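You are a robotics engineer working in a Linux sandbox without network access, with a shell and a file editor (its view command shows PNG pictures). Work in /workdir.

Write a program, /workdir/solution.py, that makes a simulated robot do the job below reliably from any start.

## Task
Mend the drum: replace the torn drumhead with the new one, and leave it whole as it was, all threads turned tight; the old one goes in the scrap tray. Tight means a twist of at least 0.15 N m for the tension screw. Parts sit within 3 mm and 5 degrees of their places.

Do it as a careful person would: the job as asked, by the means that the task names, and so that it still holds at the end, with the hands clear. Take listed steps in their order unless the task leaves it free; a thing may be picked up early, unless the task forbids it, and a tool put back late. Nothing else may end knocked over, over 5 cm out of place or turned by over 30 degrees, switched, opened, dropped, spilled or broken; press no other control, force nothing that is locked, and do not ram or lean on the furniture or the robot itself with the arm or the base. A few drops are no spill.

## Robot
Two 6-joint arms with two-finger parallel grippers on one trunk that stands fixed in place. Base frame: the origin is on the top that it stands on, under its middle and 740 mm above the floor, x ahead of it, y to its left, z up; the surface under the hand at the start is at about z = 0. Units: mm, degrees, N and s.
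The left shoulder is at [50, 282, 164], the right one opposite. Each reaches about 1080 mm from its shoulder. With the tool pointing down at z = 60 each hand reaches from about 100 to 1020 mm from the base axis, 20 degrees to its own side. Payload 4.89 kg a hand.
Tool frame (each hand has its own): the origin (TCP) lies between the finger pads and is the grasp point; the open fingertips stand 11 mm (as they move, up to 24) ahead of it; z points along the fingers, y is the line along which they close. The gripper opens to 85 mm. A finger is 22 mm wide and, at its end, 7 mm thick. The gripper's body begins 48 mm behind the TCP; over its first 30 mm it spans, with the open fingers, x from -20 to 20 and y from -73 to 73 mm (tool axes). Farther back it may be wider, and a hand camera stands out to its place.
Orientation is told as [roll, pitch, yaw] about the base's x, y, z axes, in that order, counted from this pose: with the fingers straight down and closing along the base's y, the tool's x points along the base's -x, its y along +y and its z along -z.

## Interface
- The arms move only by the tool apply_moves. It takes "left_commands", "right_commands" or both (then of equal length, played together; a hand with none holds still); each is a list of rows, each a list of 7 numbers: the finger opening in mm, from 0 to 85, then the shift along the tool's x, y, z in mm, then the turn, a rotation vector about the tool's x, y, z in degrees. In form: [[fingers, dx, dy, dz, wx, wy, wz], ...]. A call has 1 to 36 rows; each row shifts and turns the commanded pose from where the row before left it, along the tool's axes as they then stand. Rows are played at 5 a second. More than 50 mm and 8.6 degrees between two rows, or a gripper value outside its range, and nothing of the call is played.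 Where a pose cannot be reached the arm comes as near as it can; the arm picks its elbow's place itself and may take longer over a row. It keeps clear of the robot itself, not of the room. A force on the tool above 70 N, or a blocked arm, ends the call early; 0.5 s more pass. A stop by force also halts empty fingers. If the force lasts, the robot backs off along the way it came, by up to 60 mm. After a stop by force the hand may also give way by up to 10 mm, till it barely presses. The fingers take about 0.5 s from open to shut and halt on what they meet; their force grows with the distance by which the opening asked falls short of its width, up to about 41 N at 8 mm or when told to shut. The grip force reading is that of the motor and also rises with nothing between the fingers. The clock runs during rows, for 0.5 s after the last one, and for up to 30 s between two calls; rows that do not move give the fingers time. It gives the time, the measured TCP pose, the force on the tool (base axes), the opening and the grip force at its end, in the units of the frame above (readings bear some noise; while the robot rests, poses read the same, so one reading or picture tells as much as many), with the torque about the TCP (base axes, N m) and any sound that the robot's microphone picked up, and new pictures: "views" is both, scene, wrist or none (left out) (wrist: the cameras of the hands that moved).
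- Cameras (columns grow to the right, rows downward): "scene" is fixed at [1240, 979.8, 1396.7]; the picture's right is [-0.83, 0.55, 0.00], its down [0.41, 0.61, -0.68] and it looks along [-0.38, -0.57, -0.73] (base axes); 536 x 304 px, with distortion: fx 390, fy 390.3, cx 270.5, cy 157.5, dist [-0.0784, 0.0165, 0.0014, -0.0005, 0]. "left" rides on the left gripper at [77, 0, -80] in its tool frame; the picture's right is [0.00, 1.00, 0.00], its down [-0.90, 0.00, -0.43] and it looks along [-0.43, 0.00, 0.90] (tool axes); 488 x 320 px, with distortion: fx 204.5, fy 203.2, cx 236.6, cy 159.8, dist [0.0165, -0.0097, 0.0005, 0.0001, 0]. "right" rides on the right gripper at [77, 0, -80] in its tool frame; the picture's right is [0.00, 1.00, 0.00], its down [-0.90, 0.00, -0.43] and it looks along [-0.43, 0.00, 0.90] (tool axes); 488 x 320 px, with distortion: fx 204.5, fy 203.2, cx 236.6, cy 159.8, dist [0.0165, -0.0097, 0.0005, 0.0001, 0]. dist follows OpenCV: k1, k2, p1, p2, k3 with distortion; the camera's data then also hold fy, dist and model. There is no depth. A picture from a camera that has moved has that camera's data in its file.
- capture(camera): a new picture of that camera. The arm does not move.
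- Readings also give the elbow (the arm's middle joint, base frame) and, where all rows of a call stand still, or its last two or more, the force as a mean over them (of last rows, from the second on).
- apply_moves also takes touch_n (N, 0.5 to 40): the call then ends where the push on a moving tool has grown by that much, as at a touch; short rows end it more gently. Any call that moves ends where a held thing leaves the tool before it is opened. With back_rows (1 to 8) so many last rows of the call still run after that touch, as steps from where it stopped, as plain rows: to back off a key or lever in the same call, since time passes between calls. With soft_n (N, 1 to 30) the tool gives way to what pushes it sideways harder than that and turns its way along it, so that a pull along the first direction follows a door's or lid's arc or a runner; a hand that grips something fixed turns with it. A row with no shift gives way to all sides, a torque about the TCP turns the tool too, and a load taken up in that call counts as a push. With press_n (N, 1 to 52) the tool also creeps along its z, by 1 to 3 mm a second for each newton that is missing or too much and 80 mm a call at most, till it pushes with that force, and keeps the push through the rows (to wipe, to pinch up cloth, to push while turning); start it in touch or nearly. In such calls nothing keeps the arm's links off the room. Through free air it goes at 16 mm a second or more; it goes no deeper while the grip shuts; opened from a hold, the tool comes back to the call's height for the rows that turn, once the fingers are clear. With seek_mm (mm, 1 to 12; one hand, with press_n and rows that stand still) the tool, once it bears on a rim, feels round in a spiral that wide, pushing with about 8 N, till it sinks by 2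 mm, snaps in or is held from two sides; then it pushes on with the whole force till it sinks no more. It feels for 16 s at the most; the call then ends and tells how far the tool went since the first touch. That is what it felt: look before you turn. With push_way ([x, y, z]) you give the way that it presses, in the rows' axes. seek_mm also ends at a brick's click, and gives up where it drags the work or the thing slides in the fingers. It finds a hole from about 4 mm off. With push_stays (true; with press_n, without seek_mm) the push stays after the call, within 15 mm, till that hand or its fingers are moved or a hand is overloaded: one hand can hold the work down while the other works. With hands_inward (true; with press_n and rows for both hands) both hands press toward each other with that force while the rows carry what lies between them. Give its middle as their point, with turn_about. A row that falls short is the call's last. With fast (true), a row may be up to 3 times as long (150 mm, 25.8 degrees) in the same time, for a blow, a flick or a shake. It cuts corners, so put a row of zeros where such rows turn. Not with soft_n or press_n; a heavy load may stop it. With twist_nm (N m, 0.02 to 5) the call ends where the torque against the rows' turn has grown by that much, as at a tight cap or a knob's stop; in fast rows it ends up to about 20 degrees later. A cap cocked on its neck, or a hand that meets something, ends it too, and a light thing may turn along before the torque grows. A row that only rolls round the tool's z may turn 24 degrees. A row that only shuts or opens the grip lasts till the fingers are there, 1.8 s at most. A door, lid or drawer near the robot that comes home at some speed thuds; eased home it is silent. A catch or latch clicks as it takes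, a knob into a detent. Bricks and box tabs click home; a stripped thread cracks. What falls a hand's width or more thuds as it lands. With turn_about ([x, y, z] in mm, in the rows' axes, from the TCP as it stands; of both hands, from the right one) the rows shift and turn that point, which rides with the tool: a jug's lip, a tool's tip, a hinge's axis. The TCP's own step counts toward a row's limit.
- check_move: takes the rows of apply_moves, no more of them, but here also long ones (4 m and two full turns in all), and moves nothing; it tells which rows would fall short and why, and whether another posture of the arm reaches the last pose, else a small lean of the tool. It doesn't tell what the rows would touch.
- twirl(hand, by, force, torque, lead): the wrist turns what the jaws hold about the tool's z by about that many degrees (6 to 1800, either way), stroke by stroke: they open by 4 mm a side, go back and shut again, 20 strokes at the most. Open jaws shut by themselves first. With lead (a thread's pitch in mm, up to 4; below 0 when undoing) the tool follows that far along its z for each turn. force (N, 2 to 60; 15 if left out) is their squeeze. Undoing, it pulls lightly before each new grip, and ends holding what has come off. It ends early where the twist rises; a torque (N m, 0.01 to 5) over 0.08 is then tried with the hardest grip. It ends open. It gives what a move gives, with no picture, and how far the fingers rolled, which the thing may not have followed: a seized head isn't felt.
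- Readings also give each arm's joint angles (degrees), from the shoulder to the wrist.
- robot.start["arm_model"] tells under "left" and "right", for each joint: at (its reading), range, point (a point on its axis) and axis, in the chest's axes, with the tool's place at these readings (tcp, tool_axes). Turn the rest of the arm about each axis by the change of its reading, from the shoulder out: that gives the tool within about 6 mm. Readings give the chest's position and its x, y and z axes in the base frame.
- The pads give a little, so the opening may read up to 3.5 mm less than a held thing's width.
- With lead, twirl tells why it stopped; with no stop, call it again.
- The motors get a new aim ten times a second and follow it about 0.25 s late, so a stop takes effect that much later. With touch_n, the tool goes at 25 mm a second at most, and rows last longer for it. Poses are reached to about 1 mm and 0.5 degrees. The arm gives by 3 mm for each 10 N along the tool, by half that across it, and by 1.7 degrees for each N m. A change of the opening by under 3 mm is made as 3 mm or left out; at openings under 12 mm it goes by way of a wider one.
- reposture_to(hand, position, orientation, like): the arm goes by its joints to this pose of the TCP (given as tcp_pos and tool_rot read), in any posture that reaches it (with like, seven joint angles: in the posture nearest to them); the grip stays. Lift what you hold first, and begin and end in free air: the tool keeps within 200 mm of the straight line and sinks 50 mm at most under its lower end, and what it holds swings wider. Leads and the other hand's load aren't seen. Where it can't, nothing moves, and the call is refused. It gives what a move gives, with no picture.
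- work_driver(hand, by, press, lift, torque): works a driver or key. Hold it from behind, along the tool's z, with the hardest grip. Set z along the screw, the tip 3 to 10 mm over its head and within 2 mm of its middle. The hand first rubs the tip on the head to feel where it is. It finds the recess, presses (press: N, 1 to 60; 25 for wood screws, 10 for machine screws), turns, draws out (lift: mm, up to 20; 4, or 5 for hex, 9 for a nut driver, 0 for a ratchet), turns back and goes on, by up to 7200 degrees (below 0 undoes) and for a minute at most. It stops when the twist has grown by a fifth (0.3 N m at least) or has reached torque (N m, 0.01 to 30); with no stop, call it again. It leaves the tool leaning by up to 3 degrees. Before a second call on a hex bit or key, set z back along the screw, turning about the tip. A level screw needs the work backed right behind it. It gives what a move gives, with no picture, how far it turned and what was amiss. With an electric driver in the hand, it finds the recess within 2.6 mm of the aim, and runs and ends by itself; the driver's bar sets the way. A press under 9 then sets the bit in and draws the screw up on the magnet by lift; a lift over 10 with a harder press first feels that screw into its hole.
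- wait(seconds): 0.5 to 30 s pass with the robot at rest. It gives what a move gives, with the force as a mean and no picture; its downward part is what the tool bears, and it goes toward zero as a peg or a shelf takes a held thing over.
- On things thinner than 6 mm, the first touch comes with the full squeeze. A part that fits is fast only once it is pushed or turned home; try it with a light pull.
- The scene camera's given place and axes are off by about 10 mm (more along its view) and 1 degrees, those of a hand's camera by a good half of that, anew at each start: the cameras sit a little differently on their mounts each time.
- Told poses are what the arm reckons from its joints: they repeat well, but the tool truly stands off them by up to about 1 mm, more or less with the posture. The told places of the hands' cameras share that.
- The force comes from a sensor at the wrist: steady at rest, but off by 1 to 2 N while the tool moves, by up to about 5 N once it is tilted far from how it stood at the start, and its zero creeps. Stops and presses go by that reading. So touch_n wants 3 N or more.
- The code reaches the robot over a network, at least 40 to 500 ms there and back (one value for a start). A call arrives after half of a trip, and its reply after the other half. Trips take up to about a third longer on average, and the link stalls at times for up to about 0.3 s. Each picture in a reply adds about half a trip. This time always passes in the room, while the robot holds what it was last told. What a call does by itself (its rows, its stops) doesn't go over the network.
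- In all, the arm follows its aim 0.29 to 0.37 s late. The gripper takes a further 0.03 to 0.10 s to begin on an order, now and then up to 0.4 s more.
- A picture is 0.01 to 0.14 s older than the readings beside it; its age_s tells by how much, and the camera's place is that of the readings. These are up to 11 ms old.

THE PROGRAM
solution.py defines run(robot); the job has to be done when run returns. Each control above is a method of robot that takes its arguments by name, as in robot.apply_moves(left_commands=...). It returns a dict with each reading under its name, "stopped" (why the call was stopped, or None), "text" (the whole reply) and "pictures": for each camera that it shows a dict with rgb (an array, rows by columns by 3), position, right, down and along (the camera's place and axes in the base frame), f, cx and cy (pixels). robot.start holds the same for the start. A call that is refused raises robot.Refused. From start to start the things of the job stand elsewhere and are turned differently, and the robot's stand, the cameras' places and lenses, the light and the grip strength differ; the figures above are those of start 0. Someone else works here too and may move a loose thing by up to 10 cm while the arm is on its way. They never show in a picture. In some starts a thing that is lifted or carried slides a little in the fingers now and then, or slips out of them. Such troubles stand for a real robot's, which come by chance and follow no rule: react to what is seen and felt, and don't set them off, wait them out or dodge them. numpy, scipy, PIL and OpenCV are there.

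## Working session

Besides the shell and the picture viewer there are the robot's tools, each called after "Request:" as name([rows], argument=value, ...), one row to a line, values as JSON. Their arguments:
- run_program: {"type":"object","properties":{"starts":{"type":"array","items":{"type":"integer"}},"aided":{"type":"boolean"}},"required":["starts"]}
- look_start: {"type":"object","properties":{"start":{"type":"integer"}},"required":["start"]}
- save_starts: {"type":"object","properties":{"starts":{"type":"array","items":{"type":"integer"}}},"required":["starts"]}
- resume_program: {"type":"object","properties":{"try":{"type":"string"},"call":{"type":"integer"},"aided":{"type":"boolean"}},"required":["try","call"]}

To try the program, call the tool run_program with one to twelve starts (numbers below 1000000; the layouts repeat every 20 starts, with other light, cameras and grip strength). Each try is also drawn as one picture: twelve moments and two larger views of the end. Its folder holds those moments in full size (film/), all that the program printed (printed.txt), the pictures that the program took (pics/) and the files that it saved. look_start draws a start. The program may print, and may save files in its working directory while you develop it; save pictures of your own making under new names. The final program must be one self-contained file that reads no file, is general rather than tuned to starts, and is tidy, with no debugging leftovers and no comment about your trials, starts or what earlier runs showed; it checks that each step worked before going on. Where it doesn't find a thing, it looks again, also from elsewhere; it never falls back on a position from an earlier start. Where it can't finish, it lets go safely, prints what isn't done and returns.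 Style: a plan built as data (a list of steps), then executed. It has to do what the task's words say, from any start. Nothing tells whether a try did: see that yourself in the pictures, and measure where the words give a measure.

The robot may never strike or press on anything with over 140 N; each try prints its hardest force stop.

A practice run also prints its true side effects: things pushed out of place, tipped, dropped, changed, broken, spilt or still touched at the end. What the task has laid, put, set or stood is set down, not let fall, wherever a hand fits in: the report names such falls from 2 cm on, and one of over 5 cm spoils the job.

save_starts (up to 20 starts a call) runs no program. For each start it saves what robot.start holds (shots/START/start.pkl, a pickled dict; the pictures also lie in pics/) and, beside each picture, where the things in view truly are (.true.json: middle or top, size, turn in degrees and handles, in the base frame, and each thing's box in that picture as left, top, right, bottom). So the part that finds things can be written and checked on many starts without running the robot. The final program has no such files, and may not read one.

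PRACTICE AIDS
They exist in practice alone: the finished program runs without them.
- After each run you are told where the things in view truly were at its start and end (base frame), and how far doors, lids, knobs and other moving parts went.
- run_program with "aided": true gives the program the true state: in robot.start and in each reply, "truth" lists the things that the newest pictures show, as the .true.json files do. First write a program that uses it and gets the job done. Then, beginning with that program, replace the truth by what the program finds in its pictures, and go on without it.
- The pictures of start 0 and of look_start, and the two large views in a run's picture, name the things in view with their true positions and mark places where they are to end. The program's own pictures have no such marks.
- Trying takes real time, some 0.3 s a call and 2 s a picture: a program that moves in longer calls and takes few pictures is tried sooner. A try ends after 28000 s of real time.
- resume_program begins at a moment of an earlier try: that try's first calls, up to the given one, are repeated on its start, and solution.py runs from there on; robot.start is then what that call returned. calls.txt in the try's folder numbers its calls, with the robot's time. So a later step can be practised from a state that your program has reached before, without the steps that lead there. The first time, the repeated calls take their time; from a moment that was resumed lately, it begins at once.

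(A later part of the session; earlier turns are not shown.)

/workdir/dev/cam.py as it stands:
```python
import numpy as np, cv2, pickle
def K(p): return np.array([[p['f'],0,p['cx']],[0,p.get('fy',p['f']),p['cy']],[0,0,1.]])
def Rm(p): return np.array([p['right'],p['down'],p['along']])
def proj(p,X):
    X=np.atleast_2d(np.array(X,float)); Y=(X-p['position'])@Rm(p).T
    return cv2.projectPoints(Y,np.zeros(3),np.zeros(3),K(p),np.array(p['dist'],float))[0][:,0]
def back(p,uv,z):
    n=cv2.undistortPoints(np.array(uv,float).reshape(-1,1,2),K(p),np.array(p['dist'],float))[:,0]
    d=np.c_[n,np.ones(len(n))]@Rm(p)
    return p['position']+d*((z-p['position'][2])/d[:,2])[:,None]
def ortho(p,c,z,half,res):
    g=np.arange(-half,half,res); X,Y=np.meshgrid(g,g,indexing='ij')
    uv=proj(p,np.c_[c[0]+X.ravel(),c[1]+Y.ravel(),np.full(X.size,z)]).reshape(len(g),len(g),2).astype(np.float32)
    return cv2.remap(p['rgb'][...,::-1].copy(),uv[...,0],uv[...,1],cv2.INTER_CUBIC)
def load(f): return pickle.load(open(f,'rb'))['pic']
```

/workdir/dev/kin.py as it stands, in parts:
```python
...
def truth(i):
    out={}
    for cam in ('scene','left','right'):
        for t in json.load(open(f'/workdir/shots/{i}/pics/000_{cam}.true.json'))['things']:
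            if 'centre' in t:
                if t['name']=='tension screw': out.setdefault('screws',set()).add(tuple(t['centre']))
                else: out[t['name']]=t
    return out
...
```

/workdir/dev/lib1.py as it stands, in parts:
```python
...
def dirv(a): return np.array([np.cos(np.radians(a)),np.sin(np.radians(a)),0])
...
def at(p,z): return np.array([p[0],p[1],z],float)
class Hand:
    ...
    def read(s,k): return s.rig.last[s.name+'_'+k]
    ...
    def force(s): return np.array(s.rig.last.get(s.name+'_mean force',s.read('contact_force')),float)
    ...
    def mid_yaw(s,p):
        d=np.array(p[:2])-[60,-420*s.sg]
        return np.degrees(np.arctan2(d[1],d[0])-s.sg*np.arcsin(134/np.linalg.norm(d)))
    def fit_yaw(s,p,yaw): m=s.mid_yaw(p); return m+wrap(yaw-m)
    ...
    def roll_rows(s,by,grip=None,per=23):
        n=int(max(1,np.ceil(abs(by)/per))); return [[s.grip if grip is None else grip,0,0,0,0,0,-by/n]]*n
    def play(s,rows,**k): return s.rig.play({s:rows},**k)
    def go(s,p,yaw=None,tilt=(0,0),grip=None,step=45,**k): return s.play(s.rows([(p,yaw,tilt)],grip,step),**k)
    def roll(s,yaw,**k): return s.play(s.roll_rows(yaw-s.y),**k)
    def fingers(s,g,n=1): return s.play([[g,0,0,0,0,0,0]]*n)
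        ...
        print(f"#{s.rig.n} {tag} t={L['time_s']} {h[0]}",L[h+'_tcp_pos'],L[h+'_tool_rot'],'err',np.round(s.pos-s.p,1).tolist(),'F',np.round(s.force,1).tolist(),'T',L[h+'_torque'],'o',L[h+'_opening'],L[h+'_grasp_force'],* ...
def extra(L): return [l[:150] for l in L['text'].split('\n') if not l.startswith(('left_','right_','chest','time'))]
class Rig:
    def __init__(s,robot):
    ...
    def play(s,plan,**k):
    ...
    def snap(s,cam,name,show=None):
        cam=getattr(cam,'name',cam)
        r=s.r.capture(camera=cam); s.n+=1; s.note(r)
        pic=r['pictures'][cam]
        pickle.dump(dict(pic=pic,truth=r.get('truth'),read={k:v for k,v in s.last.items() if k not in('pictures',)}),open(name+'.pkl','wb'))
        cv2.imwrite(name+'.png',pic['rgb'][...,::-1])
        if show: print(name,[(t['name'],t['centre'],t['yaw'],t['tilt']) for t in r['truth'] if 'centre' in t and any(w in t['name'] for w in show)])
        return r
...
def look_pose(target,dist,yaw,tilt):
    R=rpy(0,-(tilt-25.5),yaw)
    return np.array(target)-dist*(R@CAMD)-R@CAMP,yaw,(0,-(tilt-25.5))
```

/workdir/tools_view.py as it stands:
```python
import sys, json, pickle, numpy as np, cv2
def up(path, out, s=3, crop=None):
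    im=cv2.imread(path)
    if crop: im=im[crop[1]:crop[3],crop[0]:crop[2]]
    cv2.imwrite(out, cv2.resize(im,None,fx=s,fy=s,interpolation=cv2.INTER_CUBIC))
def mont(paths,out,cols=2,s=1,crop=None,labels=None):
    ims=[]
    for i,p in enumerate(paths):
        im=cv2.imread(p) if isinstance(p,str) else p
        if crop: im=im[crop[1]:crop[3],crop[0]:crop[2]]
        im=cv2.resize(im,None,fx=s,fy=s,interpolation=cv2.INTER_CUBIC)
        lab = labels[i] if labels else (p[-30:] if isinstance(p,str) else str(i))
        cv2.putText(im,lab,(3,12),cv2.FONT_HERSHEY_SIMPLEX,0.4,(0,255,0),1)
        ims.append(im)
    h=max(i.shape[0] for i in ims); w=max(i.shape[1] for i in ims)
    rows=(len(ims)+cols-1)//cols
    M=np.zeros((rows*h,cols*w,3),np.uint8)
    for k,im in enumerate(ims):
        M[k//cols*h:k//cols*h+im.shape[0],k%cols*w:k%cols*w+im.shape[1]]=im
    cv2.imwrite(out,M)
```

```bash
cd /workdir; r=$(ls -d runs/* | tail -1); echo $r; cut -c1-330 $r/printed.txt | head -75
```

```text
runs/005_start0
#1  t=1.3 l [449.7, 330.0, 300.3] [-0.2, -0.3, -0.1] err [-0.3, 0.0, 0.3] F [0.2, -0.1, -0.1] T [0.01, 0.04, -0.01] o 85.2 0.0 left joints allow a turn about the tool's z of: [160.0, -180.0] right joints allow a turn about the tool's z of: [180.0, -160.0]
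#1  t=1.3 r [499.8, -349.6, 299.6] [0.1, -0.1, -0.1] err [-0.2, 0.4, -0.4] F [0.5, -0.4, 0.4] T [0.08, 0.09, 0.02] o 85.2 0.1 left joints allow a turn about the tool's z of: [160.0, -180.0] right joints allow a turn about the tool's z of: [180.0, -160.0]
#2  t=3.0 r [509.2, -145.0, 209.9] [-0.2, -0.1, -0.1] err [0.2, 0.0, -0.1] F [-0.1, -0.4, 0.1] T [0.09, -0.01, 0.01] o 40.0 0.1 right joints allow a turn about the tool's z of: [150.0, -190.0]
#3  t=4.3 r [509.2, -145.0, 209.8] [0.0, -0.2, -58.2] err [0.2, 0.0, -0.2] F [-0.3, -0.3, 0.2] T [0.05, -0.05, 0.0] o 40.0 0.0 right joints allow a turn about the tool's z of: [100.0, -250.0]
#4  t=5.9 r [509.2, -145.2, 140.5] [0.0, -0.1, -58.1] err [0.2, -0.2, 0.0] F [-0.3, -0.3, 0.5] T [0.05, -0.03, 0.01] o 40.0 0.0 right joints allow a turn about the tool's z of: [100.0, -250.0]
#5  t=7.2 r [509.1, -145.1, 140.8] [0.0, -0.1, -58.1] err [0.1, -0.1, 0.3] F [-0.2, 0.1, 1.3] T [0.05, -0.04, -0.01] o 24.8 40.6 right joints allow a turn about the tool's z of: [100.0, -250.0]
#6  t=8.3 r [509.1, -145.1, 140.8] [0.0, -0.1, -58.1] err [0.1, -0.1, 0.3] F [-0.1, -0.1, 0.7] T [0.01, 0.01, 0.0] o 36.4 0.0 right joints allow a turn about the tool's z of: [100.0, -250.0]
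#7  t=9.8 r [509.1, -145.1, 140.7] [0.0, -0.1, -148.3] err [0.1, -0.1, 0.2] F [0.1, -0.1, 0.6] T [0.04, 0.01, 0.01] o 36.4 0.2 right joints allow a turn about the tool's z of: [10.0, -340.0]
#8  t=15.0 r [509.1, -145.2, 141.8] [0.0, -0.1, -177.9] err [0.1, -0.2, 0.4] F [-0.3, -0.8, 2.4] T [0.0, 0.03, -0.03] o 24.8 40.5 right joints allow a turn about the tool's z of: [340.0, -10.0]
#9  t=19.3 r [508.8, -145.2, 141.3] [0.0, 0.0, -148.3] err [-0.2, -0.2, -0.1] F [0.3, 0.2, -0.1] T [-0.02, 0.04, 0.01] o 36.4 0.0 right joints allow a turn about the tool's z of: [10.0, -340.0]
#10  t=24.5 r [509.1, -145.0, 142.2] [0.1, 0.0, -178.4] err [0.1, 0.0, -0.1] F [0.4, -0.6, 0.4] T [0.06, 0.06, 0.01] o 24.8 40.5 right joints allow a turn about the tool's z of: [340.0, -10.0]
#11  t=28.8 r [509.3, -144.8, 141.8] [0.3, 0.0, -148.3] err [0.3, 0.2, -0.5] F [0.2, 0.1, 0.1] T [-0.01, 0.03, 0.0] o 36.4 0.1 right joints allow a turn about the tool's z of: [10.0, -340.0]
#12  t=34.0 r [509.3, -145.1, 142.9] [0.2, 0.0, -178.1] err [0.3, -0.1, -0.3] F [0.2, 0.4, 0.2] T [0.0, 0.02, -0.01] o 24.8 41.0 right joints allow a turn about the tool's z of: [340.0, -10.0]
#13  t=38.3 r [509.1, -145.2, 142.5] [0.0, -0.1, -148.3] err [0.1, -0.2, -0.7] F [0.2, -0.2, -0.1] T [0.03, 0.03, 0.0] o 36.4 0.1 right joints allow a turn about the tool's z of: [10.0, -340.0]
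#14  t=43.4 r [509.0, -145.3, 143.7] [0.0, -0.1, -178.3] err [0.0, -0.3, -0.4] F [0.2, -0.4, -0.1] T [0.04, 0.06, 0.01] o 24.8 41.4 right joints allow a turn about the tool's z of: [340.0, -10.0]
#15  t=47.8 r [509.4, -144.8, 144.1] [0.1, -0.1, -148.3] err [0.4, 0.2, -0.0] F [0.1, 0.0, -0.1] T [0.02, 0.02, 0.0] o 36.4 0.0 right joints allow a turn about the tool's z of: [10.0, -340.0]
#16  t=52.9 r [509.4, -145.1, 144.9] [0.0, 0.1, -178.2] err [0.4, -0.1, -0.1] F [0.7, 0.0, 0.1] T [0.02, 0.07, 0.02] o 24.8 41.1 right joints allow a turn about the tool's z of: [340.0, -10.0]
#17  t=57.2 r [509.1, -144.6, 144.8] [-0.1, -0.1, -148.4] err [0.1, 0.4, -0.2] F [0.2, 0.0, 0.0] T [0.01, 0.03, 0.0] o 36.4 0.1 right joints allow a turn about the tool's z of: [10.0, -340.0]
#18  t=62.4 r [509.3, -145.1, 145.9] [-0.1, 0.0, -178.2] err [0.3, -0.1, -0.0] F [0.1, -0.1, 0.2] T [0.02, 0.0, 0.0] o 24.8 40.3 right joints allow a turn about the tool's z of: [340.0, -10.0]
#19  t=63.9 r [509.3, -145.1, 145.9] [-0.1, 0.0, -178.2] err [0.3, -0.1, -2.0] F [0.8, 0.2, -5.6] T [0.03, -0.01, 0.0] o 24.8 40.6 right joints allow a turn about the tool's z of: [340.0, -10.0]
#20  t=64.8 r [509.3, -145.1, 145.9] [-0.1, 0.0, -178.2] err [0.3, -0.1, -0.0] F [-0.6, -0.2, 0.1] T [0.01, 0.04, 0.0] o 24.8 40.5 right joints allow a turn about the tool's z of: [340.0, -10.0]
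#21  t=69.1 r [509.5, -145.1, 145.6] [0.0, -0.1, -148.5] err [0.5, -0.1, -0.3] F [0.2, 0.1, -0.1] T [-0.01, 0.03, -0.01] o 36.4 0.1 right joints allow a turn about the tool's z of: [10.0, -340.0]
#22  t=74.2 r [509.4, -144.7, 146.3] [0.0, 0.1, -178.2] err [0.4, 0.3, -0.5] F [-0.1, 0.1, 0.1] T [0.0, -0.04, 0.0] o 24.8 40.8 right joints allow a turn about the tool's z of: [340.0, -10.0]
#23  t=75.8 r [509.5, -144.7, 148.2] [0.0, 0.1, -178.2] err [0.5, 0.3, -0.6] F [-0.1, 0.2, -0.8] T [-0.06, 0.0, -0.01] o 24.8 40.4 right joints allow a turn about the tool's z of: [340.0, -10.0]
#24  t=78.6 r [508.9, -144.9, 199.3] [0.0, 0.1, -178.2] err [-0.1, 0.1, -0.7] F [0.1, 0.0, -0.9] T [0.0, 0.01, -0.01] o 24.8 41.1 right joints allow a turn about the tool's z of: [340.0, -10.0]
out0 [('small drum', [575.0, -76.0, 50.0], 91.0, 0), ('tension screw', [506.0, -9.0, 94.0], 91.0, 0), ('tension screw', [508.0, -145.0, 153.0], -118.0, 0), ('tension screw', [645.0, -142.0, 94.0], 91.0, 0), ('tension screw', [642.0, -7.0, 94.0], 91.0, 0)]
#26  t=82.1 r [508.8, -145.0, 199.4] [-0.1, -0.1, -99.0] err [-0.2, 0.0, -0.6] F [0.1, 0.0, -0.5] T [0.02, 0.0, -0.01] o 24.8 41.1 right joints allow a turn about the tool's z of: [60.0, -290.0]
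#27  t=84.2 r [396.7, 75.2, 199.4] [-0.1, -0.1, -98.9] err [-0.2, 0.2, -0.6] F [0.2, -0.2, -0.5] T [0.05, 0.02, 0.01] o 24.8 40.6 right joints allow a turn about the tool's z of: [30.0, -310.0]
#28  t=85.3 r [397.3, 75.2, 137.4] [0.0, -0.1, -98.9] err [0.4, 0.2, -0.6] F [0.0, 0.0, 0.1] T [0.02, 0.0, 0.01] o 24.8 40.7 right joints allow a turn about the tool's z of: [30.0, -310.0]
over0 [('tension screw', [506.0, -9.0, 94.0], 91.0, 0), ('tension screw', [397.0, 75.0, 91.0], -39.0, 0), ('tension screw', [645.0, -142.0, 94.0], 91.0, 0), ('tension screw', [642.0, -7.0, 94.0], 91.0, 0)]
#30  t=88.4 r [397.2, 75.5, 89.0] [-0.1, -0.1, -98.9] err [0.0, 0.0, 0.0] F [0.4, -0.3, 1.1] T [0.07, 0.05, 0.02] o 24.8 41.0 right joints allow a turn about the tool's z of: [30.0, -310.0] stopped in row 2 (right hand): the force on the tool changed by as much as was asked; the commanded pose now lies on the row's line, as far 
in0 [('tension screw', [506.0, -9.0, 94.0], 91.0, 0), ('tension screw', [397.0, 75.0, 43.0], -39.0, 0), ('tension screw', [645.0, -142.0, 94.0], 91.0, 0), ('tension screw', [642.0, -7.0, 94.0], 91.0, 0)]
#32  t=89.9 r [397.2, 75.5, 89.0] [-0.1, -0.1, -98.9] err [0.0, 0.0, 0.0] F [0.4, -0.0, 0.5] T [0.02, 0.02, 0.01] o 36.4 0.0 right joints allow a turn about the tool's z of: [30.0, -310.0]
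#33  t=91.0 r [396.1, 74.1, 150.1] [0.0, 0.0, -98.9] err [-0.8, -0.9, 0.1] F [0.3, 0.2, -0.2] T [-0.01, 0.04, 0.0] o 36.4 0.1 right joints allow a turn about the tool's z of: [30.0, -310.0]
left0 [('tension screw', [506.0, -9.0, 94.0], 91.0, 0), ('tension screw', [397.0, 75.0, 43.0], -39.0, 0), ('tension screw', [645.0, -142.0, 94.0], 91.0, 0), ('tension screw', [642.0, -7.0, 94.0], 91.0, 0)]
#35  t=92.3 r [396.3, 74.1, 230.3] [0.0, 0.0, -98.9] err [-0.6, -0.9, 0.3] F [-0.1, 0.1, -0.2] T [0.0, 0.0, 0.0] o 36.4 0.1 right joints allow a turn about the tool's z of: [30.0, -310.0]
#36  t=94.7 r [644.2, -143.2, 209.7] [-0.2, 0.0, -98.9] err [-0.8, -1.2, -0.3] F [-0.2, 0.5, 0.3] T [-0.08, -0.03, -0.01] o 40.4 0.1 right joints allow a turn about the tool's z of: [60.0, -280.0]
#37  t=95.8 r [643.9, -143.0, 209.8] [-0.1, -0.1, -61.6] err [-1.1, -1.0, -0.2] F [-0.3, 1.0, 0.1] T [-0.12, -0.03, 0.01] o 40.4 0.2 right joints allow a turn about the tool's z of: [100.0, -250.0]
#38  t=97.3 r [644.1, -142.7, 140.3] [-0.1, 0.0, -61.8] err [-0.9, -0.7, -0.2] F [0.0, 0.0, 0.6] T [0.01, 0.0, 0.02] o 40.4 0.0 right joints allow a turn about the tool's z of: [100.0, -250.0]
#39  t=98.7 r [644.3, -142.7, 140.8] [0.0, -0.1, -61.8] err [-0.7, -0.7, 0.3] F [0.5, 0.0, 1.2] T [0.01, -0.05, -0.01] o 24.8 40.3 right joints allow a turn about the tool's z of: [100.0, -250.0]
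#40  t=99.8 r [644.1, -142.7, 140.5] [0.0, -0.1, -61.8] err [-0.9, -0.7, 0.0] F [0.3, 0.2, 0.5] T [0.03, 0.05, 0.02] o 36.4 0.1 right joints allow a turn about the tool's z of: [100.0, -250.0]
#41  t=101.4 r [644.1, -142.7, 140.5] [-0.1, -0.1, -151.9] err [-0.9, -0.7, 0.0] F [0.0, 0.0, 0.6] T [0.01, 0.0, 0.01] o 36.4 0.1 right joints allow a turn about the tool's z of: [10.0, -340.0]
#42  t=106.5 r [644.5, -143.0, 141.6] [-0.1, -0.1, 178.2] err [-0.5, -1.0, 0.2] F [0.2, -0.3, 0.7] T [0.05, 0.01, 0.03] o 24.8 40.8 right joints allow a turn about the tool's z of: [340.0, -10.0]
#43  t=110.8 r [644.5, -143.0, 141.3] [-0.1, -0.1, -152.0] err [-0.5, -1.0, -0.1] F [0.0, 0.0, 0.1] T [0.02, 0.0, 0.01] o 36.4 0.0 right joints allow a turn about the tool's z of: [10.0, -340.0]
#44  t=116.0 r [644.3, -143.1, 142.5] [0.0, -0.1, 178.4] err [-0.7, -1.1, 0.2] F [0.2, -0.3, 0.3] T [0.02, 0.07, 0.01] o 24.8 40.5 right joints allow a turn about the tool's z of: [340.0, -10.0]
#45  t=120.3 r [644.0, -143.1, 142.1] [0.1, 0.0, -151.6] err [-1.0, -1.1, -0.2] F [0.0, -0.2, 0.1] T [0.03, 0.02, 0.02] o 36.4 0.0 right joints allow a turn about the tool's z of: [10.0, -340.0]
#46  t=125.4 r [644.0, -143.1, 143.0] [0.1, 0.0, 178.4] err [-1.0, -1.1, -0.2] F [-0.2, -0.2, 0.1] T [-0.03, 0.0, 0.0] o 24.8 40.8 right joints allow a turn about the tool's z of: [340.0, -10.0]
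#47  t=129.7 r [644.0, -143.3, 143.1] [0.2, -0.1, -151.7] err [-1.0, -1.3, -0.1] F [-0.1, 0.0, -0.2] T [0.01, -0.02, 0.0] o 36.4 0.0 right joints allow a turn about the tool's z of: [10.0, -340.0]
#48  t=135.2 r [644.1, -143.1, 144.1] [0.1, 0.0, 178.2] err [-0.9, -1.1, -0.0] F [-0.2, -0.8, 0.3] T [0.03, -0.01, 0.01] o 24.8 40.9 right joints allow a turn about the tool's z of: [340.0, -10.0]
#49  t=139.6 r [644.0, -143.2, 143.9] [0.1, 0.1, -151.6] err [-1.0, -1.2, -0.2] F [-0.2, -0.2, 0.1] T [0.04, -0.02, 0.01] o 36.4 0.1 right joints allow a turn about the tool's z of: [10.0, -340.0]
#50  t=144.7 r [643.9, -143.2, 145.3] [0.1, 0.0, 178.4] err [-1.1, -1.2, 0.3] F [0.3, -0.8, 0.3] T [0.05, 0.06, -0.01] o 24.8 39.9 right joints allow a turn about the tool's z of: [340.0, -10.0]
#51  t=149.1 r [643.8, -143.3, 144.9] [0.1, 0.1, -151.7] err [-1.2, -1.3, -0.1] F [-0.1, 0.2, -0.4] T [-0.02, 0.0, 0.01] o 36.4 0.0 right joints allow a turn about the tool's z of: [10.0, -340.0]
#52  t=154.2 r [643.9, -143.4, 146.0] [0.1, 0.1, 178.2] err [-1.1, -1.4, 0.1] F [-0.2, -0.4, 0.3] T [-0.01, 0.02, 0.01] o 24.8 41.4 right joints allow a turn about the tool's z of: [340.0, -10.0]
#53  t=155.7 r [643.8, -143.3, 146.1] [0.1, 0.1, 178.2] err [-1.2, -1.3, -1.8] F [0.4, 0.3, -5.2] T [0.01, -0.04, 0.02] o 24.8 40.6 right joints allow a turn about the tool's z of: [340.0, -10.0]
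#54  t=156.7 r [643.8, -143.4, 146.0] [0.1, 0.1, 178.2] err [-1.2, -1.4, 0.1] F [-0.9, -0.2, 0.2] T [0.02, -0.01, 0.01] o 24.8 40.8 right joints allow a turn about the tool's z of: [340.0, -10.0]
#55  t=161.0 r [643.8, -143.4, 146.0] [0.1, 0.2, -151.9] err [-1.2, -1.4, 0.1] F [0.2, -0.3, -0.1] T [0.07, 0.04, -0.01] o 36.4 0.1 right joints allow a turn about the tool's z of: [10.0, -340.0]
#56  t=166.1 r [643.9, -143.0, 146.7] [0.1, -0.1, 178.1] err [-1.1, -1.0, -0.1] F [0.0, -0.1, 0.5] T [-0.03, 0.02, 0.01] o 24.8 40.5 right joints allow a turn about the tool's z of: [340.0, -10.0]
#57  t=167.7 r [643.9, -142.9, 148.4] [0.1, -0.1, 178.1] err [-1.1, -0.9, -0.4] F [0.0, 0.2, -0.7] T [-0.05, 0.0, -0.01] o 24.8 41.2 right joints allow a turn about the tool's z of: [340.0, -10.0]
#58  t=170.5 r [643.7, -143.3, 199.8] [0.1, -0.1, 178.1] err [-1.3, -1.3, -0.2] F [0.3, 0.1, -0.9] T [-0.01, 0.06, -0.02] o 24.8 40.9 right joints allow a turn about the tool's z of: [340.0, -10.0]
out1 [('small drum', [575.0, -76.0, 50.0], 91.0, 0), ('tension screw', [506.0, -9.0, 94.0], 91.0, 0), ('tension screw', [397.0, 75.0, 43.0], -39.0, 0), ('tension screw', [644.0, -143.0, 153.0], -119.0, 0), ('tension screw', [642.0, -7.0, 94.0], 91.0, 0)]
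#60  t=174.0 r [643.4, -143.5, 199.7] [0.2, -0.2, -98.8] err [-1.6, -1.5, -0.3] F [0.3, 0.4, -0.5] T [-0.05, 0.03, 0.0] o 24.8 40.7 right joints allow a turn about the tool's z of: [60.0, -280.0]
#61  t=176.2 r [441.9, 67.0, 199.4] [0.1, -0.1, -99.2] err [-1.1, -0.7, -0.6] F [0.5, -0.9, -0.3] T [0.14, 0.08, 0.01] o 25.2 40.8 right joints allow a turn about the tool's z of: [30.0, -310.0]
#62  t=177.4 r [441.6, 67.2, 137.1] [0.2, 0.0, -99.2] err [-1.4, -0.5, -0.9] F [0.1, 0.2, 0.3] T [0.0, 0.01, 0.02] o 25.2 40.7 right joints allow a turn about the tool's z of: [30.0, -310.0]
over1 [('tension screw', [484.0, -10.0, 94.0], 104.0, 0), ('tension screw', [397.0, 75.0, 43.0], -39.0, 0), ('tension screw', [443.0, 62.0, 91.0], -31.0, 11), ('tension screw', [616.0, 22.0, 94.0], 104.0, 0)]
#64  t=180.5 r [442.6, 66.8, 89.9] [0.2, 0.1, -99.2] err [0.0, 0.0, 0.0] F [0.3, 0.5, 0.4] T [-0.03, 0.02, 0.01] o 24.8 40.7 right joints allow a turn about the tool's z of: [30.0, -310.0] stopped in row 2 (right hand): the force on the tool changed by as much as was asked; the commanded pose now lies on the row's line, as far a
in1 [('tension screw', [484.0, -10.0, 94.0], 104.0, 0), ('tension screw', [396.0, 81.0, 41.0], -41.0, 2), ('tension screw', [442.0, 59.0, 44.0], -27.0, 17), ('tension screw', [616.0, 22.0, 94.0], 104.0, 0)]
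#66  t=182.0 r [442.6, 66.8, 89.8] [0.1, 0.0, -99.2] err [0.0, 0.0, -0.1] F [0.1, 0.1, 0.2] T [-0.04, -0.01, 0.0] o 36.0 0.0 right joints allow a turn about the tool's z of: [30.0, -310.0]
#67  t=183.1 r [442.2, 68.1, 150.2] [0.2, 0.1, -99.2] err [-0.8, 0.4, 0.2] F [0.2, 0.2, 0.1] T [-0.01, 0.03, -0.01] o 36.0 0.0 right joints allow a turn about the tool's z of: [30.0, -310.0]
left1 [('tension screw', [484.0, -10.0, 94.0], 104.0, 0), ('tension screw', [396.0, 81.0, 41.0], -41.0, 2), ('tension screw', [439.0, -13.0, 34.0], 18.0, 180), ('tension screw', [616.0, 22.0, 94.0], 104.0, 0)]
#69  t=184.4 r [442.7, 68.2, 230.3] [0.2, 0.1, -99.2] err [-0.3, 0.5, 0.3] F [0.1, 0.1, -0.1] T [-0.01, 0.02, 0.0] o 36.0 0.2 right joints allow a turn about the tool's z of: [30.0, -310.0]
#70  t=187.7 r [500.3, -399.4, 300.3] [0.3, 0.1, 0.1] err [0.3, 0.6, 0.3] F [0.7, 0.3, 0.1] T [-0.04, 0.1, -0.01] o 36.0 0.1 right joints allow a turn about the tool's z of: [190.0, -160.0]
#71  t=190.9 l [505.7, -8.7, 211.2] [-0.1, -0.1, 0.0] err [-0.3, 0.3, 1.2] F [-0.6, 0.7, 0.3] T [-0.12, -0.08, -0.01] o 40.4 0.1 left joints allow a turn about the tool's z of: [200.0, -140.0]
#72  t=193.5 l [505.8, -8.7, 211.0] [0.0, -0.1, -106.5] err [-0.2, 0.3, 1.0] F [-0.7, -0.1, -0.1] T [0.01, -0.1, -0.01] o 40.4 0.1 left joints allow a turn about the tool's z of: [100.0, -250.0]
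#73  t=195.0 l [505.8, -9.6, 149.7] [-0.5, -0.2, -106.5] err [-0.2, -0.6, 9.2] F [-2.0, 2.2, 19.6] T [0.14, 0.51, -0.02] o 41.5 3.8 left joints allow a turn about the tool's z of: [100.0, -250.0]
#74  t=196.6 l [502.5, -8.9, 151.2] [-0.7, -0.1, -106.7] err [-3.5, 0.1, 10.7] F [-13.7, 6.6, 26.8] T [0.09, 0.55, -0.11] o 0.0 21.2 left joints allow a turn about the tool's z of: [100.0, -250.0]
```

```bash
cd /workdir; python3 - <<'EOF'
s=open('dev/lib1.py').read()
s=s.replace("""def extra(L): return [l[:150] for l in L['text'].split('\\n') if not l.startswith(('left_','right_','chest','time'))]""","""def extra(L): return [l.replace('the force on the tool changed by as much as was asked','TOUCH').split('; the commanded')[0][:160] for l in L['text'].split('\\n') if not l.startswith(('left_','right_','chest','time')) and 'joints allow' not in l]""")
open('dev/lib1.py','w').write(s)
EOF
cat > dev/e5.py <<'EOF'
def unscrew(g,h,s):
    m=h.mid_yaw(s)
    h.go(at(s,230),h.y,grip=40); h.roll(m-165)
    h.go(at(s,140.5),step=20)
    for i in range(9):
        ok=h.play([[0,0,0,0,0,0,0]]*1+h.roll_rows(330,0,23.9)+[[0,0,0,-0.9,0,0,0]])
        if i>=6:
            h.play([[0,0,0,-2,0,0,0]]+[[0,0,0,0,0,0,0]]*3)
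            if h.force[2]>-2.5: break
            h.play([[0,0,0,2,0,0,0]])
        h.play([[36,0,0,0,0,0,0]]*1+h.roll_rows(-330,36,23.9))
    h.go(at(h.p,200),step=10,touch_n=8)
def park(g,h,hole,syaw,k):
    h.go(at(h.p,230))
    y=h.fit_yaw(hole,syaw)
    h.roll(y); h.go(at(hole,230)); h.go(at(hole,138)); g.snap(h,f'over{k}',['tension'])
    h.go(at(hole,75),touch_n=4)
    h.fingers(36,2); h.go(at(hole,150)); g.snap(h,f'left{k}',['tension']); h.go(at(hole,230))
def run(robot):
    g=Rig(robot); g.snap('scene','s0')
    st=g.T['screw stand'][0]; u=dirv(st['yaw']-90)
    holes=[at(st['centre'],45)+u*k for k in(-70,-70/3,70/3,70)]
    park(g,g.R,holes[1],st['yaw']-180,1)
    g.R.go([500,-400,300],0)
    for k,s in ((2,[506,-9]),(3,[642,-7])):
        unscrew(g,g.L,s); park(g,g.L,holes[k],st['yaw']-180,k)
    g.L.go([450,330,300],0)
    # hoop, one hand
    h=g.R; c=np.array([575,-76,0.]); a=91
    p=c-82.5*dirv(a)
    h.go(at(p,200),a-90,grip=25); g.snap(h,'h0',['hoop','small','torn'])
    q=look_pose(at(c,105),260,-90,75); g.L.go(at(q[0],280),q[1],q[2]); g.L.go(q[0]+[0,0,20],q[1],q[2]); g.snap('left','w0')
    h.go(at(p,120),step=10,touch_n=4); g.snap('left','w1')
EOF
cat dev/lib1.py dev/e5.py > solution.py; sed -n '57,60p' runs/005_start0/calls.txt
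```

```text
57 167.7 s apply_moves
58 170.5 s apply_moves
59 170.6 s capture
60 174.0 s apply_moves
```

Request:
resume_program(try="runs/005_start0", call=59, aided=true)

```text
start 0: the program ran to its end; ended at 358 s after 76 calls; force stops 0; side effects: tom torn head is still touched; picture: runs/006_start0/film.png
truly, at the start (base frame, mm): small drum middle [576.0, -76.0, 50.0], turned 91.0 degrees; new drumhead middle [446.0, -312.0, 40.0], turned 84.0 degrees; drum hoop middle [576.0, -76.0, 102.0], turned 91.0 degrees; tension screw middle [506.0, -9.0, 94.0], turned 91.0 degrees; tension screw middle [509.0, -145.0, 94.0], turned 91.0 degrees; tension screw middle [645.0, -142.0, 94.0], turned 91.0 degrees; tension screw middle [642.0, -6.0, 94.0], turned 91.0 degrees; torn drumhead middle [576.0, -76.0, 92.0], turned 91.0 degrees; scrap tray top [468.0, 286.0, 5.0], turned 83.0 degrees; scrap tray middle [468.0, 286.0, 14.0], turned 83.0 degrees; screw stand middle [466.0, 64.0, 23.0], turned 81.0 degrees; drumhead stand middle [446.0, -312.0, 24.0], turned 84.0 degrees
truly, at the end (base frame, mm): small drum middle [575.0, -76.0, 50.0], turned 91.0 degrees; new drumhead middle [446.0, -312.0, 40.0], turned 84.0 degrees; drum hoop middle [575.0, -76.0, 102.0], turned 91.0 degrees; tension screw middle [490.0, 60.0, 41.0], turned 6.0 degrees; tension screw middle [395.0, 76.0, 41.0], turned -40.0 degrees; tension screw middle [443.0, 68.0, 41.0], turned -35.0 degrees; tension screw middle [536.0, 53.0, 43.0], turned 5.0 degrees; torn drumhead middle [575.0, -76.0, 92.0], turned 91.0 degrees; scrap tray top [468.0, 286.0, 5.0], turned 83.0 degrees; screw stand middle [466.0, 64.0, 23.0], turned 81.0 degrees; drumhead stand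 middle [446.0, -312.0, 24.0], turned 84.0 degrees; scrap tray middle [468.0, 286.0, 14.0], turned 83.0 degrees; drum leaflet middle [202.0, -76.0, 133.0], turned 91.0 degrees
3, -0.7, 0.2] F [-0.5, -0.4, 0.1] T [0.09, -0.14, 0.0] o 24.0 40.9
#58  t=329.7 l [641.7, -7.8, 200.4] [0.1, -0.1, 139.2] err [-0.3, -0.8, 0.4] F [-0.4, -0.4, 0.2] T [0.05, -0.04, 0.0] o 24.0 40.3
#59  t=330.6 l [641.3, -7.9, 230.4] [0.1, -0.2, 139.2] err [-0.7, -0.9, 0.4] F [-1.0, 0.0, -0.3] T [-0.01, -0.13, -0.01] o 24.0 40.4
#60  t=333.7 l [641.4, -8.0, 230.0] [-0.1, 0.3, -99.2] err [-0.6, -1.0, 0.0] F [-0.5, 0.3, -0.2] T [-0.06, -0.05, 0.01] o 24.0 41.0
#61  t=335.1 l [535.4, 52.4, 230.8] [0.1, 0.1, -99.2] err [-0.7, -0.6, 0.8] F [-0.5, 0.4, 0.2] T [-0.06, -0.07, 0.01] o 24.0 40.5
#62  t=336.4 l [536.0, 52.1, 137.9] [0.0, 0.1, -99.2] err [-0.1, -0.9, -0.1] F [-0.2, 0.0, 0.3] T [-0.01, -0.02, 0.01] o 24.0 41.0
over3 [('tension screw', [490.0, 60.0, 41.0], 6.0, 1), ('tension screw', [397.0, 75.0, 43.0], -39.0, 0), ('tension screw', [443.0, 68.0, 41.0], -35.0, 0), ('tension screw', [536.0, 53.0, 91.0], 5.0, 0)]
#64  t=339.6 l [535.9, 52.6, 89.7] [0.1, 0.1, -99.2] err [0.0, 0.0, 0.0] F [0.0, -0.4, 1.6] T [0.01, -0.09, 0.01] o 24.0 40.9 stopped in row 2 (left hand): TOUCH
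#65  t=340.9 l [535.9, 52.6, 89.7] [0.1, 0.1, -99.2] err [0.0, 0.0, 0.0] F [-0.7, -0.5, 1.0] T [0.04, -0.11, -0.01] o 36.0 0.0
#66  t=342.1 l [535.7, 52.5, 150.3] [0.1, 0.1, -99.2] err [-0.4, -0.5, 0.3] F [-0.1, -0.3, 0.2] T [0.03, 0.0, 0.0] o 36.0 0.1
left3 [('tension screw', [490.0, 60.0, 41.0], 6.0, 1), ('tension screw', [395.0, 76.0, 41.0], -40.0, 2), ('tension screw', [443.0, 68.0, 41.0], -35.0, 0), ('tension screw', [536.0, 53.0, 43.0], 5.0, 0)]
#68  t=343.4 l [535.7, 52.5, 230.3] [0.2, 0.1, -99.2] err [-0.4, -0.5, 0.3] F [-0.6, -0.2, 0.2] T [0.03, -0.07, 0.0] o 36.0 0.0
#69  t=346.8 l [450.5, 329.7, 300.2] [0.0, -0.1, 0.1] err [0.5, -0.3, 0.2] F [-0.6, -0.5, 0.3] T [0.07, -0.07, 0.01] o 36.0 0.1
#70  t=348.9 r [576.9, -158.9, 199.6] [0.3, -0.2, 0.7] err [0.5, -0.4, -0.4] F [0.5, -0.1, 0.0] T [0.04, 0.05, 0.03] o 25.6 0.1
h0 [('small drum', [575.0, -76.0, 50.0], 91.0, 0), ('drum hoop', [575.0, -76.0, 102.0], 91.0, 0), ('torn drumhead', [575.0, -76.0, 92.0], 91.0, 0)]
#72  t=352.4 l [574.4, 63.8, 280.1] [0.1, -49.7, -90.2] err [-0.6, -0.5, 0.1] F [1.9, -0.3, 0.6] T [0.08, 0.17, -0.19] o 36.0 0.0
#73  t=353.5 l [575.1, 64.1, 198.6] [-0.5, -49.6, -89.7] err [0.1, -0.2, -0.1] F [2.2, -0.6, 0.0] T [0.06, 0.21, -0.21] o 36.0 0.1
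#75  t=357.8 r [577.1, -158.8, 125.0] [0.3, -0.2, 0.7] err [0.0, 0.0, 0.0] F [0.4, -0.4, 1.4] T [0.06, 0.04, 0.02] o 25.6 0.0 stopped in row 9 (right hand): TOUCH
```

```bash
cd /workdir; r=$(ls -d runs/* | tail -1); echo $r; grep -vE "o (36|24)\.[0-9] [0-9.]+$" $r/printed.txt | cut -c1-260; tail -3 $r/calls.txt
```

```text
runs/006_start0
over1 [('tension screw', [506.0, -9.0, 94.0], 91.0, 0), ('tension screw', [397.0, 75.0, 43.0], -39.0, 0), ('tension screw', [443.0, 68.0, 91.0], -35.0, 0), ('tension screw', [642.0, -7.0, 94.0], 91.0, 0)]
#7  t=181.7 r [443.0, 67.5, 88.1] [0.2, 0.0, -98.7] err [0.0, 0.0, 0.0] F [0.0, 0.0, 1.4] T [0.01, 0.02, 0.01] o 24.8 41.4 stopped in row 2 (right hand): TOUCH
left1 [('tension screw', [506.0, -9.0, 94.0], 91.0, 0), ('tension screw', [397.0, 75.0, 43.0], -39.0, 0), ('tension screw', [443.0, 68.0, 41.0], -35.0, 0), ('tension screw', [642.0, -7.0, 94.0], 91.0, 0)]
#13  t=192.1 l [506.3, -8.7, 229.8] [-0.1, -0.1, -0.1] err [0.3, 0.3, -0.2] F [-0.1, 0.7, 1.1] T [-0.1, 0.0, -0.01] o 40.4 0.0
#14  t=194.8 l [506.9, -9.2, 230.0] [-0.1, -0.1, 163.7] err [0.9, -0.2, 0.0] F [-0.6, 0.0, 0.8] T [0.0, -0.08, 0.0] o 40.4 0.0
#15  t=196.7 l [506.6, -9.2, 140.5] [-0.1, -0.1, 163.7] err [0.6, -0.2, 0.0] F [-0.6, 0.3, 0.0] T [-0.05, -0.08, 0.0] o 40.4 0.0
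over2 [('tension screw', [490.0, 59.0, 91.0], 6.0, 0), ('tension screw', [397.0, 75.0, 43.0], -39.0, 0), ('tension screw', [443.0, 68.0, 41.0], -35.0, 0), ('tension screw', [642.0, -7.0, 94.0], 91.0, 0)]
#36  t=264.0 l [490.8, 60.4, 87.1] [0.0, -0.1, -98.9] err [0.0, 0.0, 0.0] F [-1.1, 0.8, 0.3] T [0.06, -0.09, 0.01] o 24.0 40.3 stopped in row 2 (left hand): TOUCH
left2 [('tension screw', [490.0, 60.0, 41.0], 6.0, 1), ('tension screw', [397.0, 75.0, 43.0], -39.0, 0), ('tension screw', [443.0, 68.0, 41.0], -35.0, 0), ('tension screw', [642.0, -7.0, 94.0], 91.0, 0)]
#41  t=269.2 l [641.5, -7.8, 230.2] [-0.2, 0.0, -98.9] err [-0.5, -0.8, 0.2] F [-0.2, -0.3, 0.4] T [0.02, -0.02, 0.0] o 40.0 0.0
#42  t=270.8 l [641.5, -7.8, 230.2] [-0.2, 0.0, 169.3] err [-0.5, -0.8, 0.2] F [-0.9, 0.0, 1.1] T [-0.02, -0.12, 0.0] o 40.0 0.0
#43  t=272.5 l [641.5, -7.8, 140.6] [-0.2, -0.1, 169.4] err [-0.5, -0.8, 0.1] F [-0.6, -0.3, 0.4] T [0.03, -0.09, 0.01] o 40.0 0.1
over3 [('tension screw', [490.0, 60.0, 41.0], 6.0, 1), ('tension screw', [397.0, 75.0, 43.0], -39.0, 0), ('tension screw', [443.0, 68.0, 41.0], -35.0, 0), ('tension screw', [536.0, 53.0, 91.0], 5.0, 0)]
#64  t=339.6 l [535.9, 52.6, 89.7] [0.1, 0.1, -99.2] err [0.0, 0.0, 0.0] F [0.0, -0.4, 1.6] T [0.01, -0.09, 0.01] o 24.0 40.9 stopped in row 2 (left hand): TOUCH
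left3 [('tension screw', [490.0, 60.0, 41.0], 6.0, 1), ('tension screw', [395.0, 76.0, 41.0], -40.0, 2), ('tension screw', [443.0, 68.0, 41.0], -35.0, 0), ('tension screw', [536.0, 53.0, 43.0], 5.0, 0)]
#70  t=348.9 r [576.9, -158.9, 199.6] [0.3, -0.2, 0.7] err [0.5, -0.4, -0.4] F [0.5, -0.1, 0.0] T [0.04, 0.05, 0.03] o 25.6 0.1
h0 [('small drum', [575.0, -76.0, 50.0], 91.0, 0), ('drum hoop', [575.0, -76.0, 102.0], 91.0, 0), ('torn drumhead', [575.0, -76.0, 92.0], 91.0, 0)]
#75  t=357.8 r [577.1, -158.8, 125.0] [0.3, -0.2, 0.7] err [0.0, 0.0, 0.0] F [0.4, -0.4, 1.4] T [0.06, 0.04, 0.02] o 25.6 0.0 stopped in row 9 (right hand): TOUCH
133 353.7 s capture
134 357.8 s apply_moves
135 357.9 s capture
```

```bash
cd /workdir; python3 - <<'EOF'
import pickle,glob,os
for r in ('005','006'):
  for f in sorted(glob.glob(f'runs/{r}_start0/*.pkl'),key=lambda f:pickle.load(open(f,'rb'))['read']['time_s']):
    d=pickle.load(open(f,'rb'))
    print(f[5:],d['read']['time_s'],[(t['centre'],t['yaw']) for t in d['truth'] if 'leaflet' in t['name']],end=' | ')
from tools_view import *
r='runs/006_start0/'
mont([r+n+'.png' for n in ['over3','left3','h0','w1']],'v/a.png',2,1.8)
EOF
```

```text
005_start0/out0.pkl 78.6 [([200.0, -75.0, 133.0], 90.0)] | 005_start0/over0.pkl 85.3 [([200.0, -75.0, 133.0], 90.0)] | 005_start0/in0.pkl 88.4 [([200.0, -75.0, 133.0], 90.0)] | 005_start0/left0.pkl 91.0 [([200.0, -75.0, 133.0], 90.0)] | 005_start0/out1.pkl 170.5 [] | 005_start0/over1.pkl 177.4 [([200.0, -75.0, 133.0], 90.0)] | 005_start0/in1.pkl 180.5 [([200.0, -75.0, 133.0], 90.0)] | 005_start0/left1.pkl 183.1 [([200.0, -75.0, 133.0], 90.0)] | 005_start0/out2.pkl 256.9 [([202.0, -76.0, 133.0], 90.0)] | 005_start0/over2.pkl 262.3 [([202.0, -76.0, 133.0], 90.0)] | 005_start0/in2.pkl 265.7 [([202.0, -76.0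, 133.0], 90.0)] | 005_start0/left2.pkl 268.3 [([202.0, -76.0, 133.0], 90.0)] | 005_start0/out3.pkl 335.0 [] | 005_start0/over3.pkl 340.5 [([202.0, -76.0, 133.0], 90.0)] | 005_start0/in3.pkl 343.9 [([202.0, -76.0, 133.0], 90.0)] | 005_start0/left3.pkl 346.8 [([202.0, -76.0, 133.0], 90.0)] | 006_start0/s0.pkl 170.6 [] | 006_start0/over1.pkl 178.5 [([200.0, -75.0, 133.0], 90.0)] | 006_start0/left1.pkl 184.2 [([200.0, -75.0, 133.0], 90.0)] | 006_start0/over2.pkl 260.8 [([202.0, -76.0, 133.0], 91.0)] | 006_start0/left2.pkl 266.4 [([202.0, -76.0, 133.0], 91.0)] | 006_start0/over3.pkl 336.4 [([202.0, -76.0, 133.0], 91.0)] | 006_start0/left3.pkl 342.1 [([202.0, -76.0, 133.0], 91.0)] | 006_start0/h0.pkl 348.9 [([202.0, -76.0, 133.0], 91.0)] | 006_start0/w0.pkl 353.5 [([202.0, -76.0, 133.0], 91.0)] | 006_start0/w1.pkl 357.8 [([202.0, -76.0, 133.0], 91.0)] | 
```

View /workdir/v/a.png

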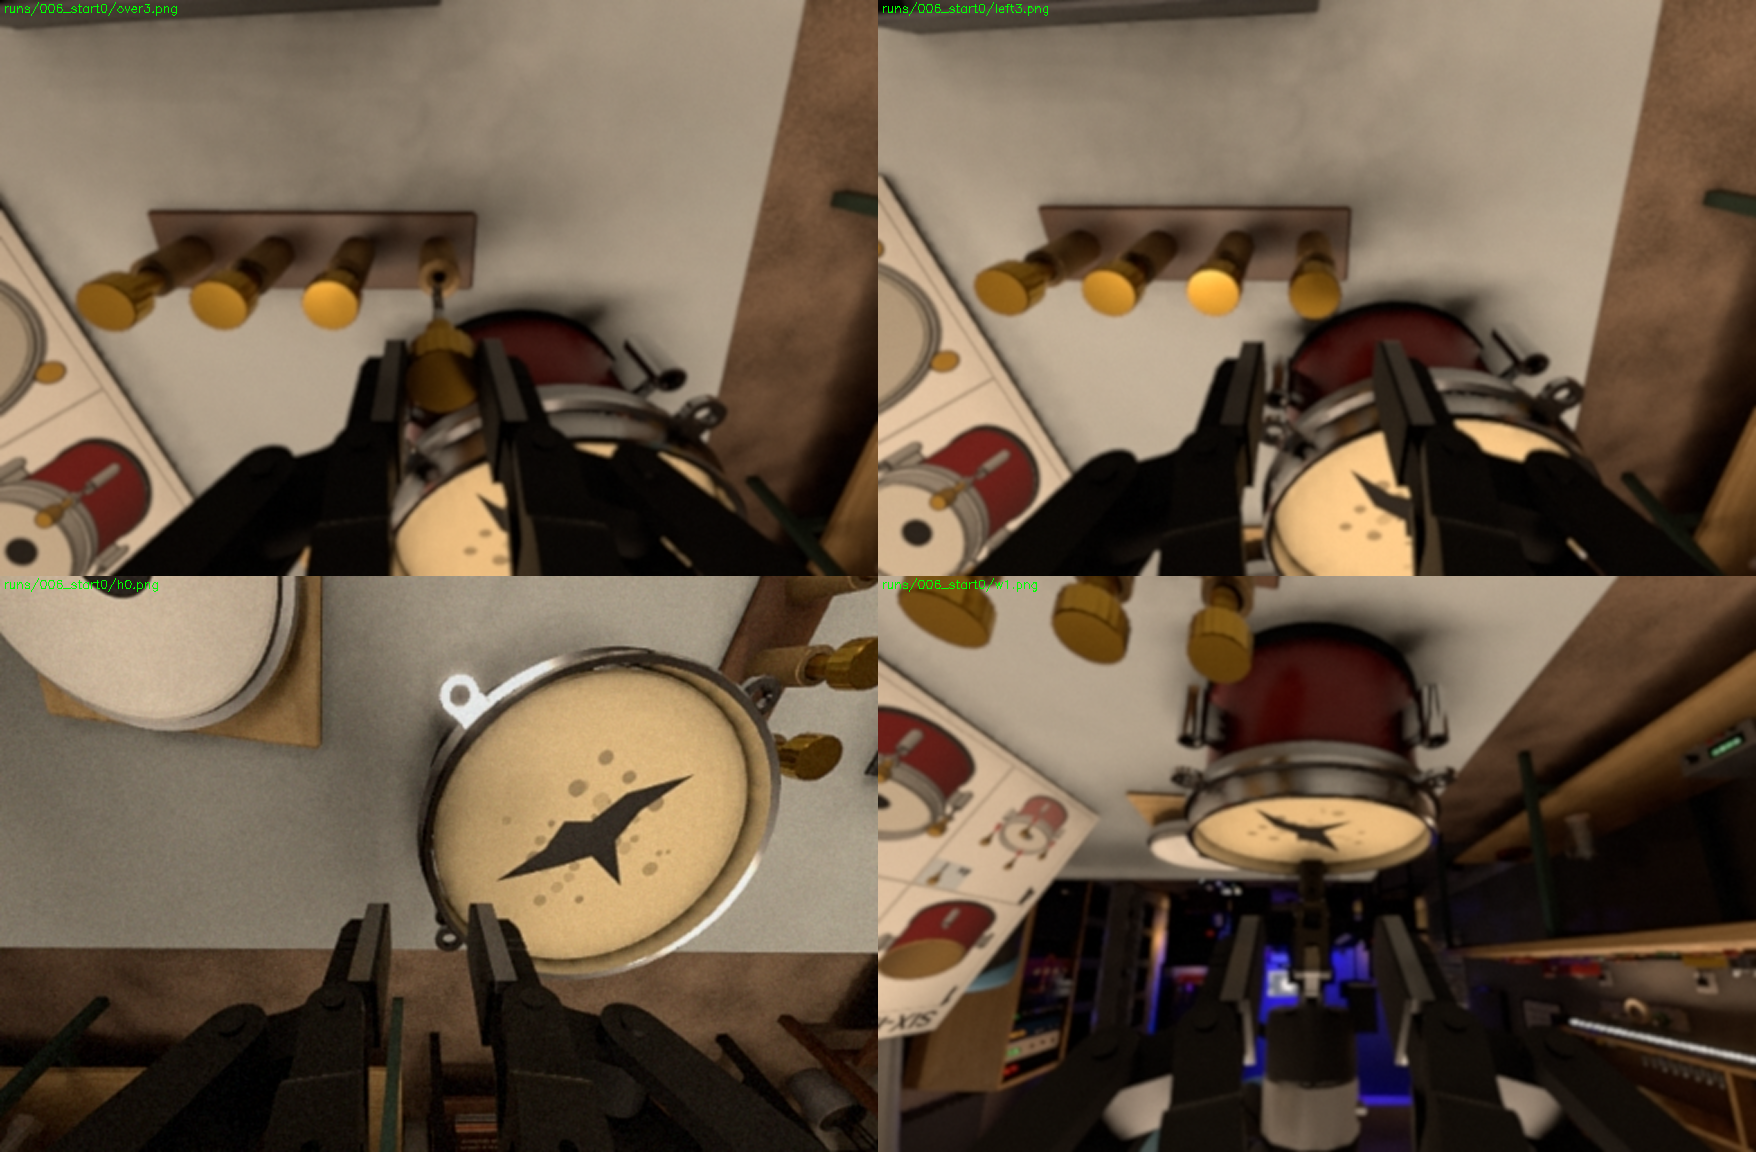

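```bash
cd /workdir; python3 - <<'EOF'
import sys; sys.path.insert(0,'dev')
from cam import *; from kin import truth
from tools_view import *
ims=[]
for i in (2,4,7,12,16,10):
    T=truth(i); L=T['drum leaflet']; p=pickle.load(open(f'shots/{i}/start.pkl','rb'))['pictures']['scene']
    a=np.radians(L['yaw']-90); u=np.array([np.cos(a),np.sin(a),0]); v=np.array([-np.sin(a),np.cos(a),0]); c=np.array([*L['centre'][:2],0])
    im=cv2.resize(p['rgb'][...,::-1],None,fx=3,fy=3,interpolation=cv2.INTER_CUBIC)
    P=[c+u*96+v*210,c+u*96-v*210,c-u*45-v*210+[0,0,265],c-u*45+v*210+[0,0,265]]
    Q=[c+u*96+v*210,c+u*96-v*210,c-u*96-v*210,c-u*96+v*210]
    for X,col in((P,(0,255,0)),(Q,(255,0,0))): cv2.polylines(im,[np.int32(proj(p,X)*3+1)],True,col,1)
    m=np.int32(proj(p,c+[0,0,130])[0]*3); x0,y0=max(0,m[0]-300),max(0,m[1]-260)
    ims.append(im[y0:y0+520,x0:x0+600])
mont(ims,'v/a.png',3)
EOF
```

```text
(no output)
```

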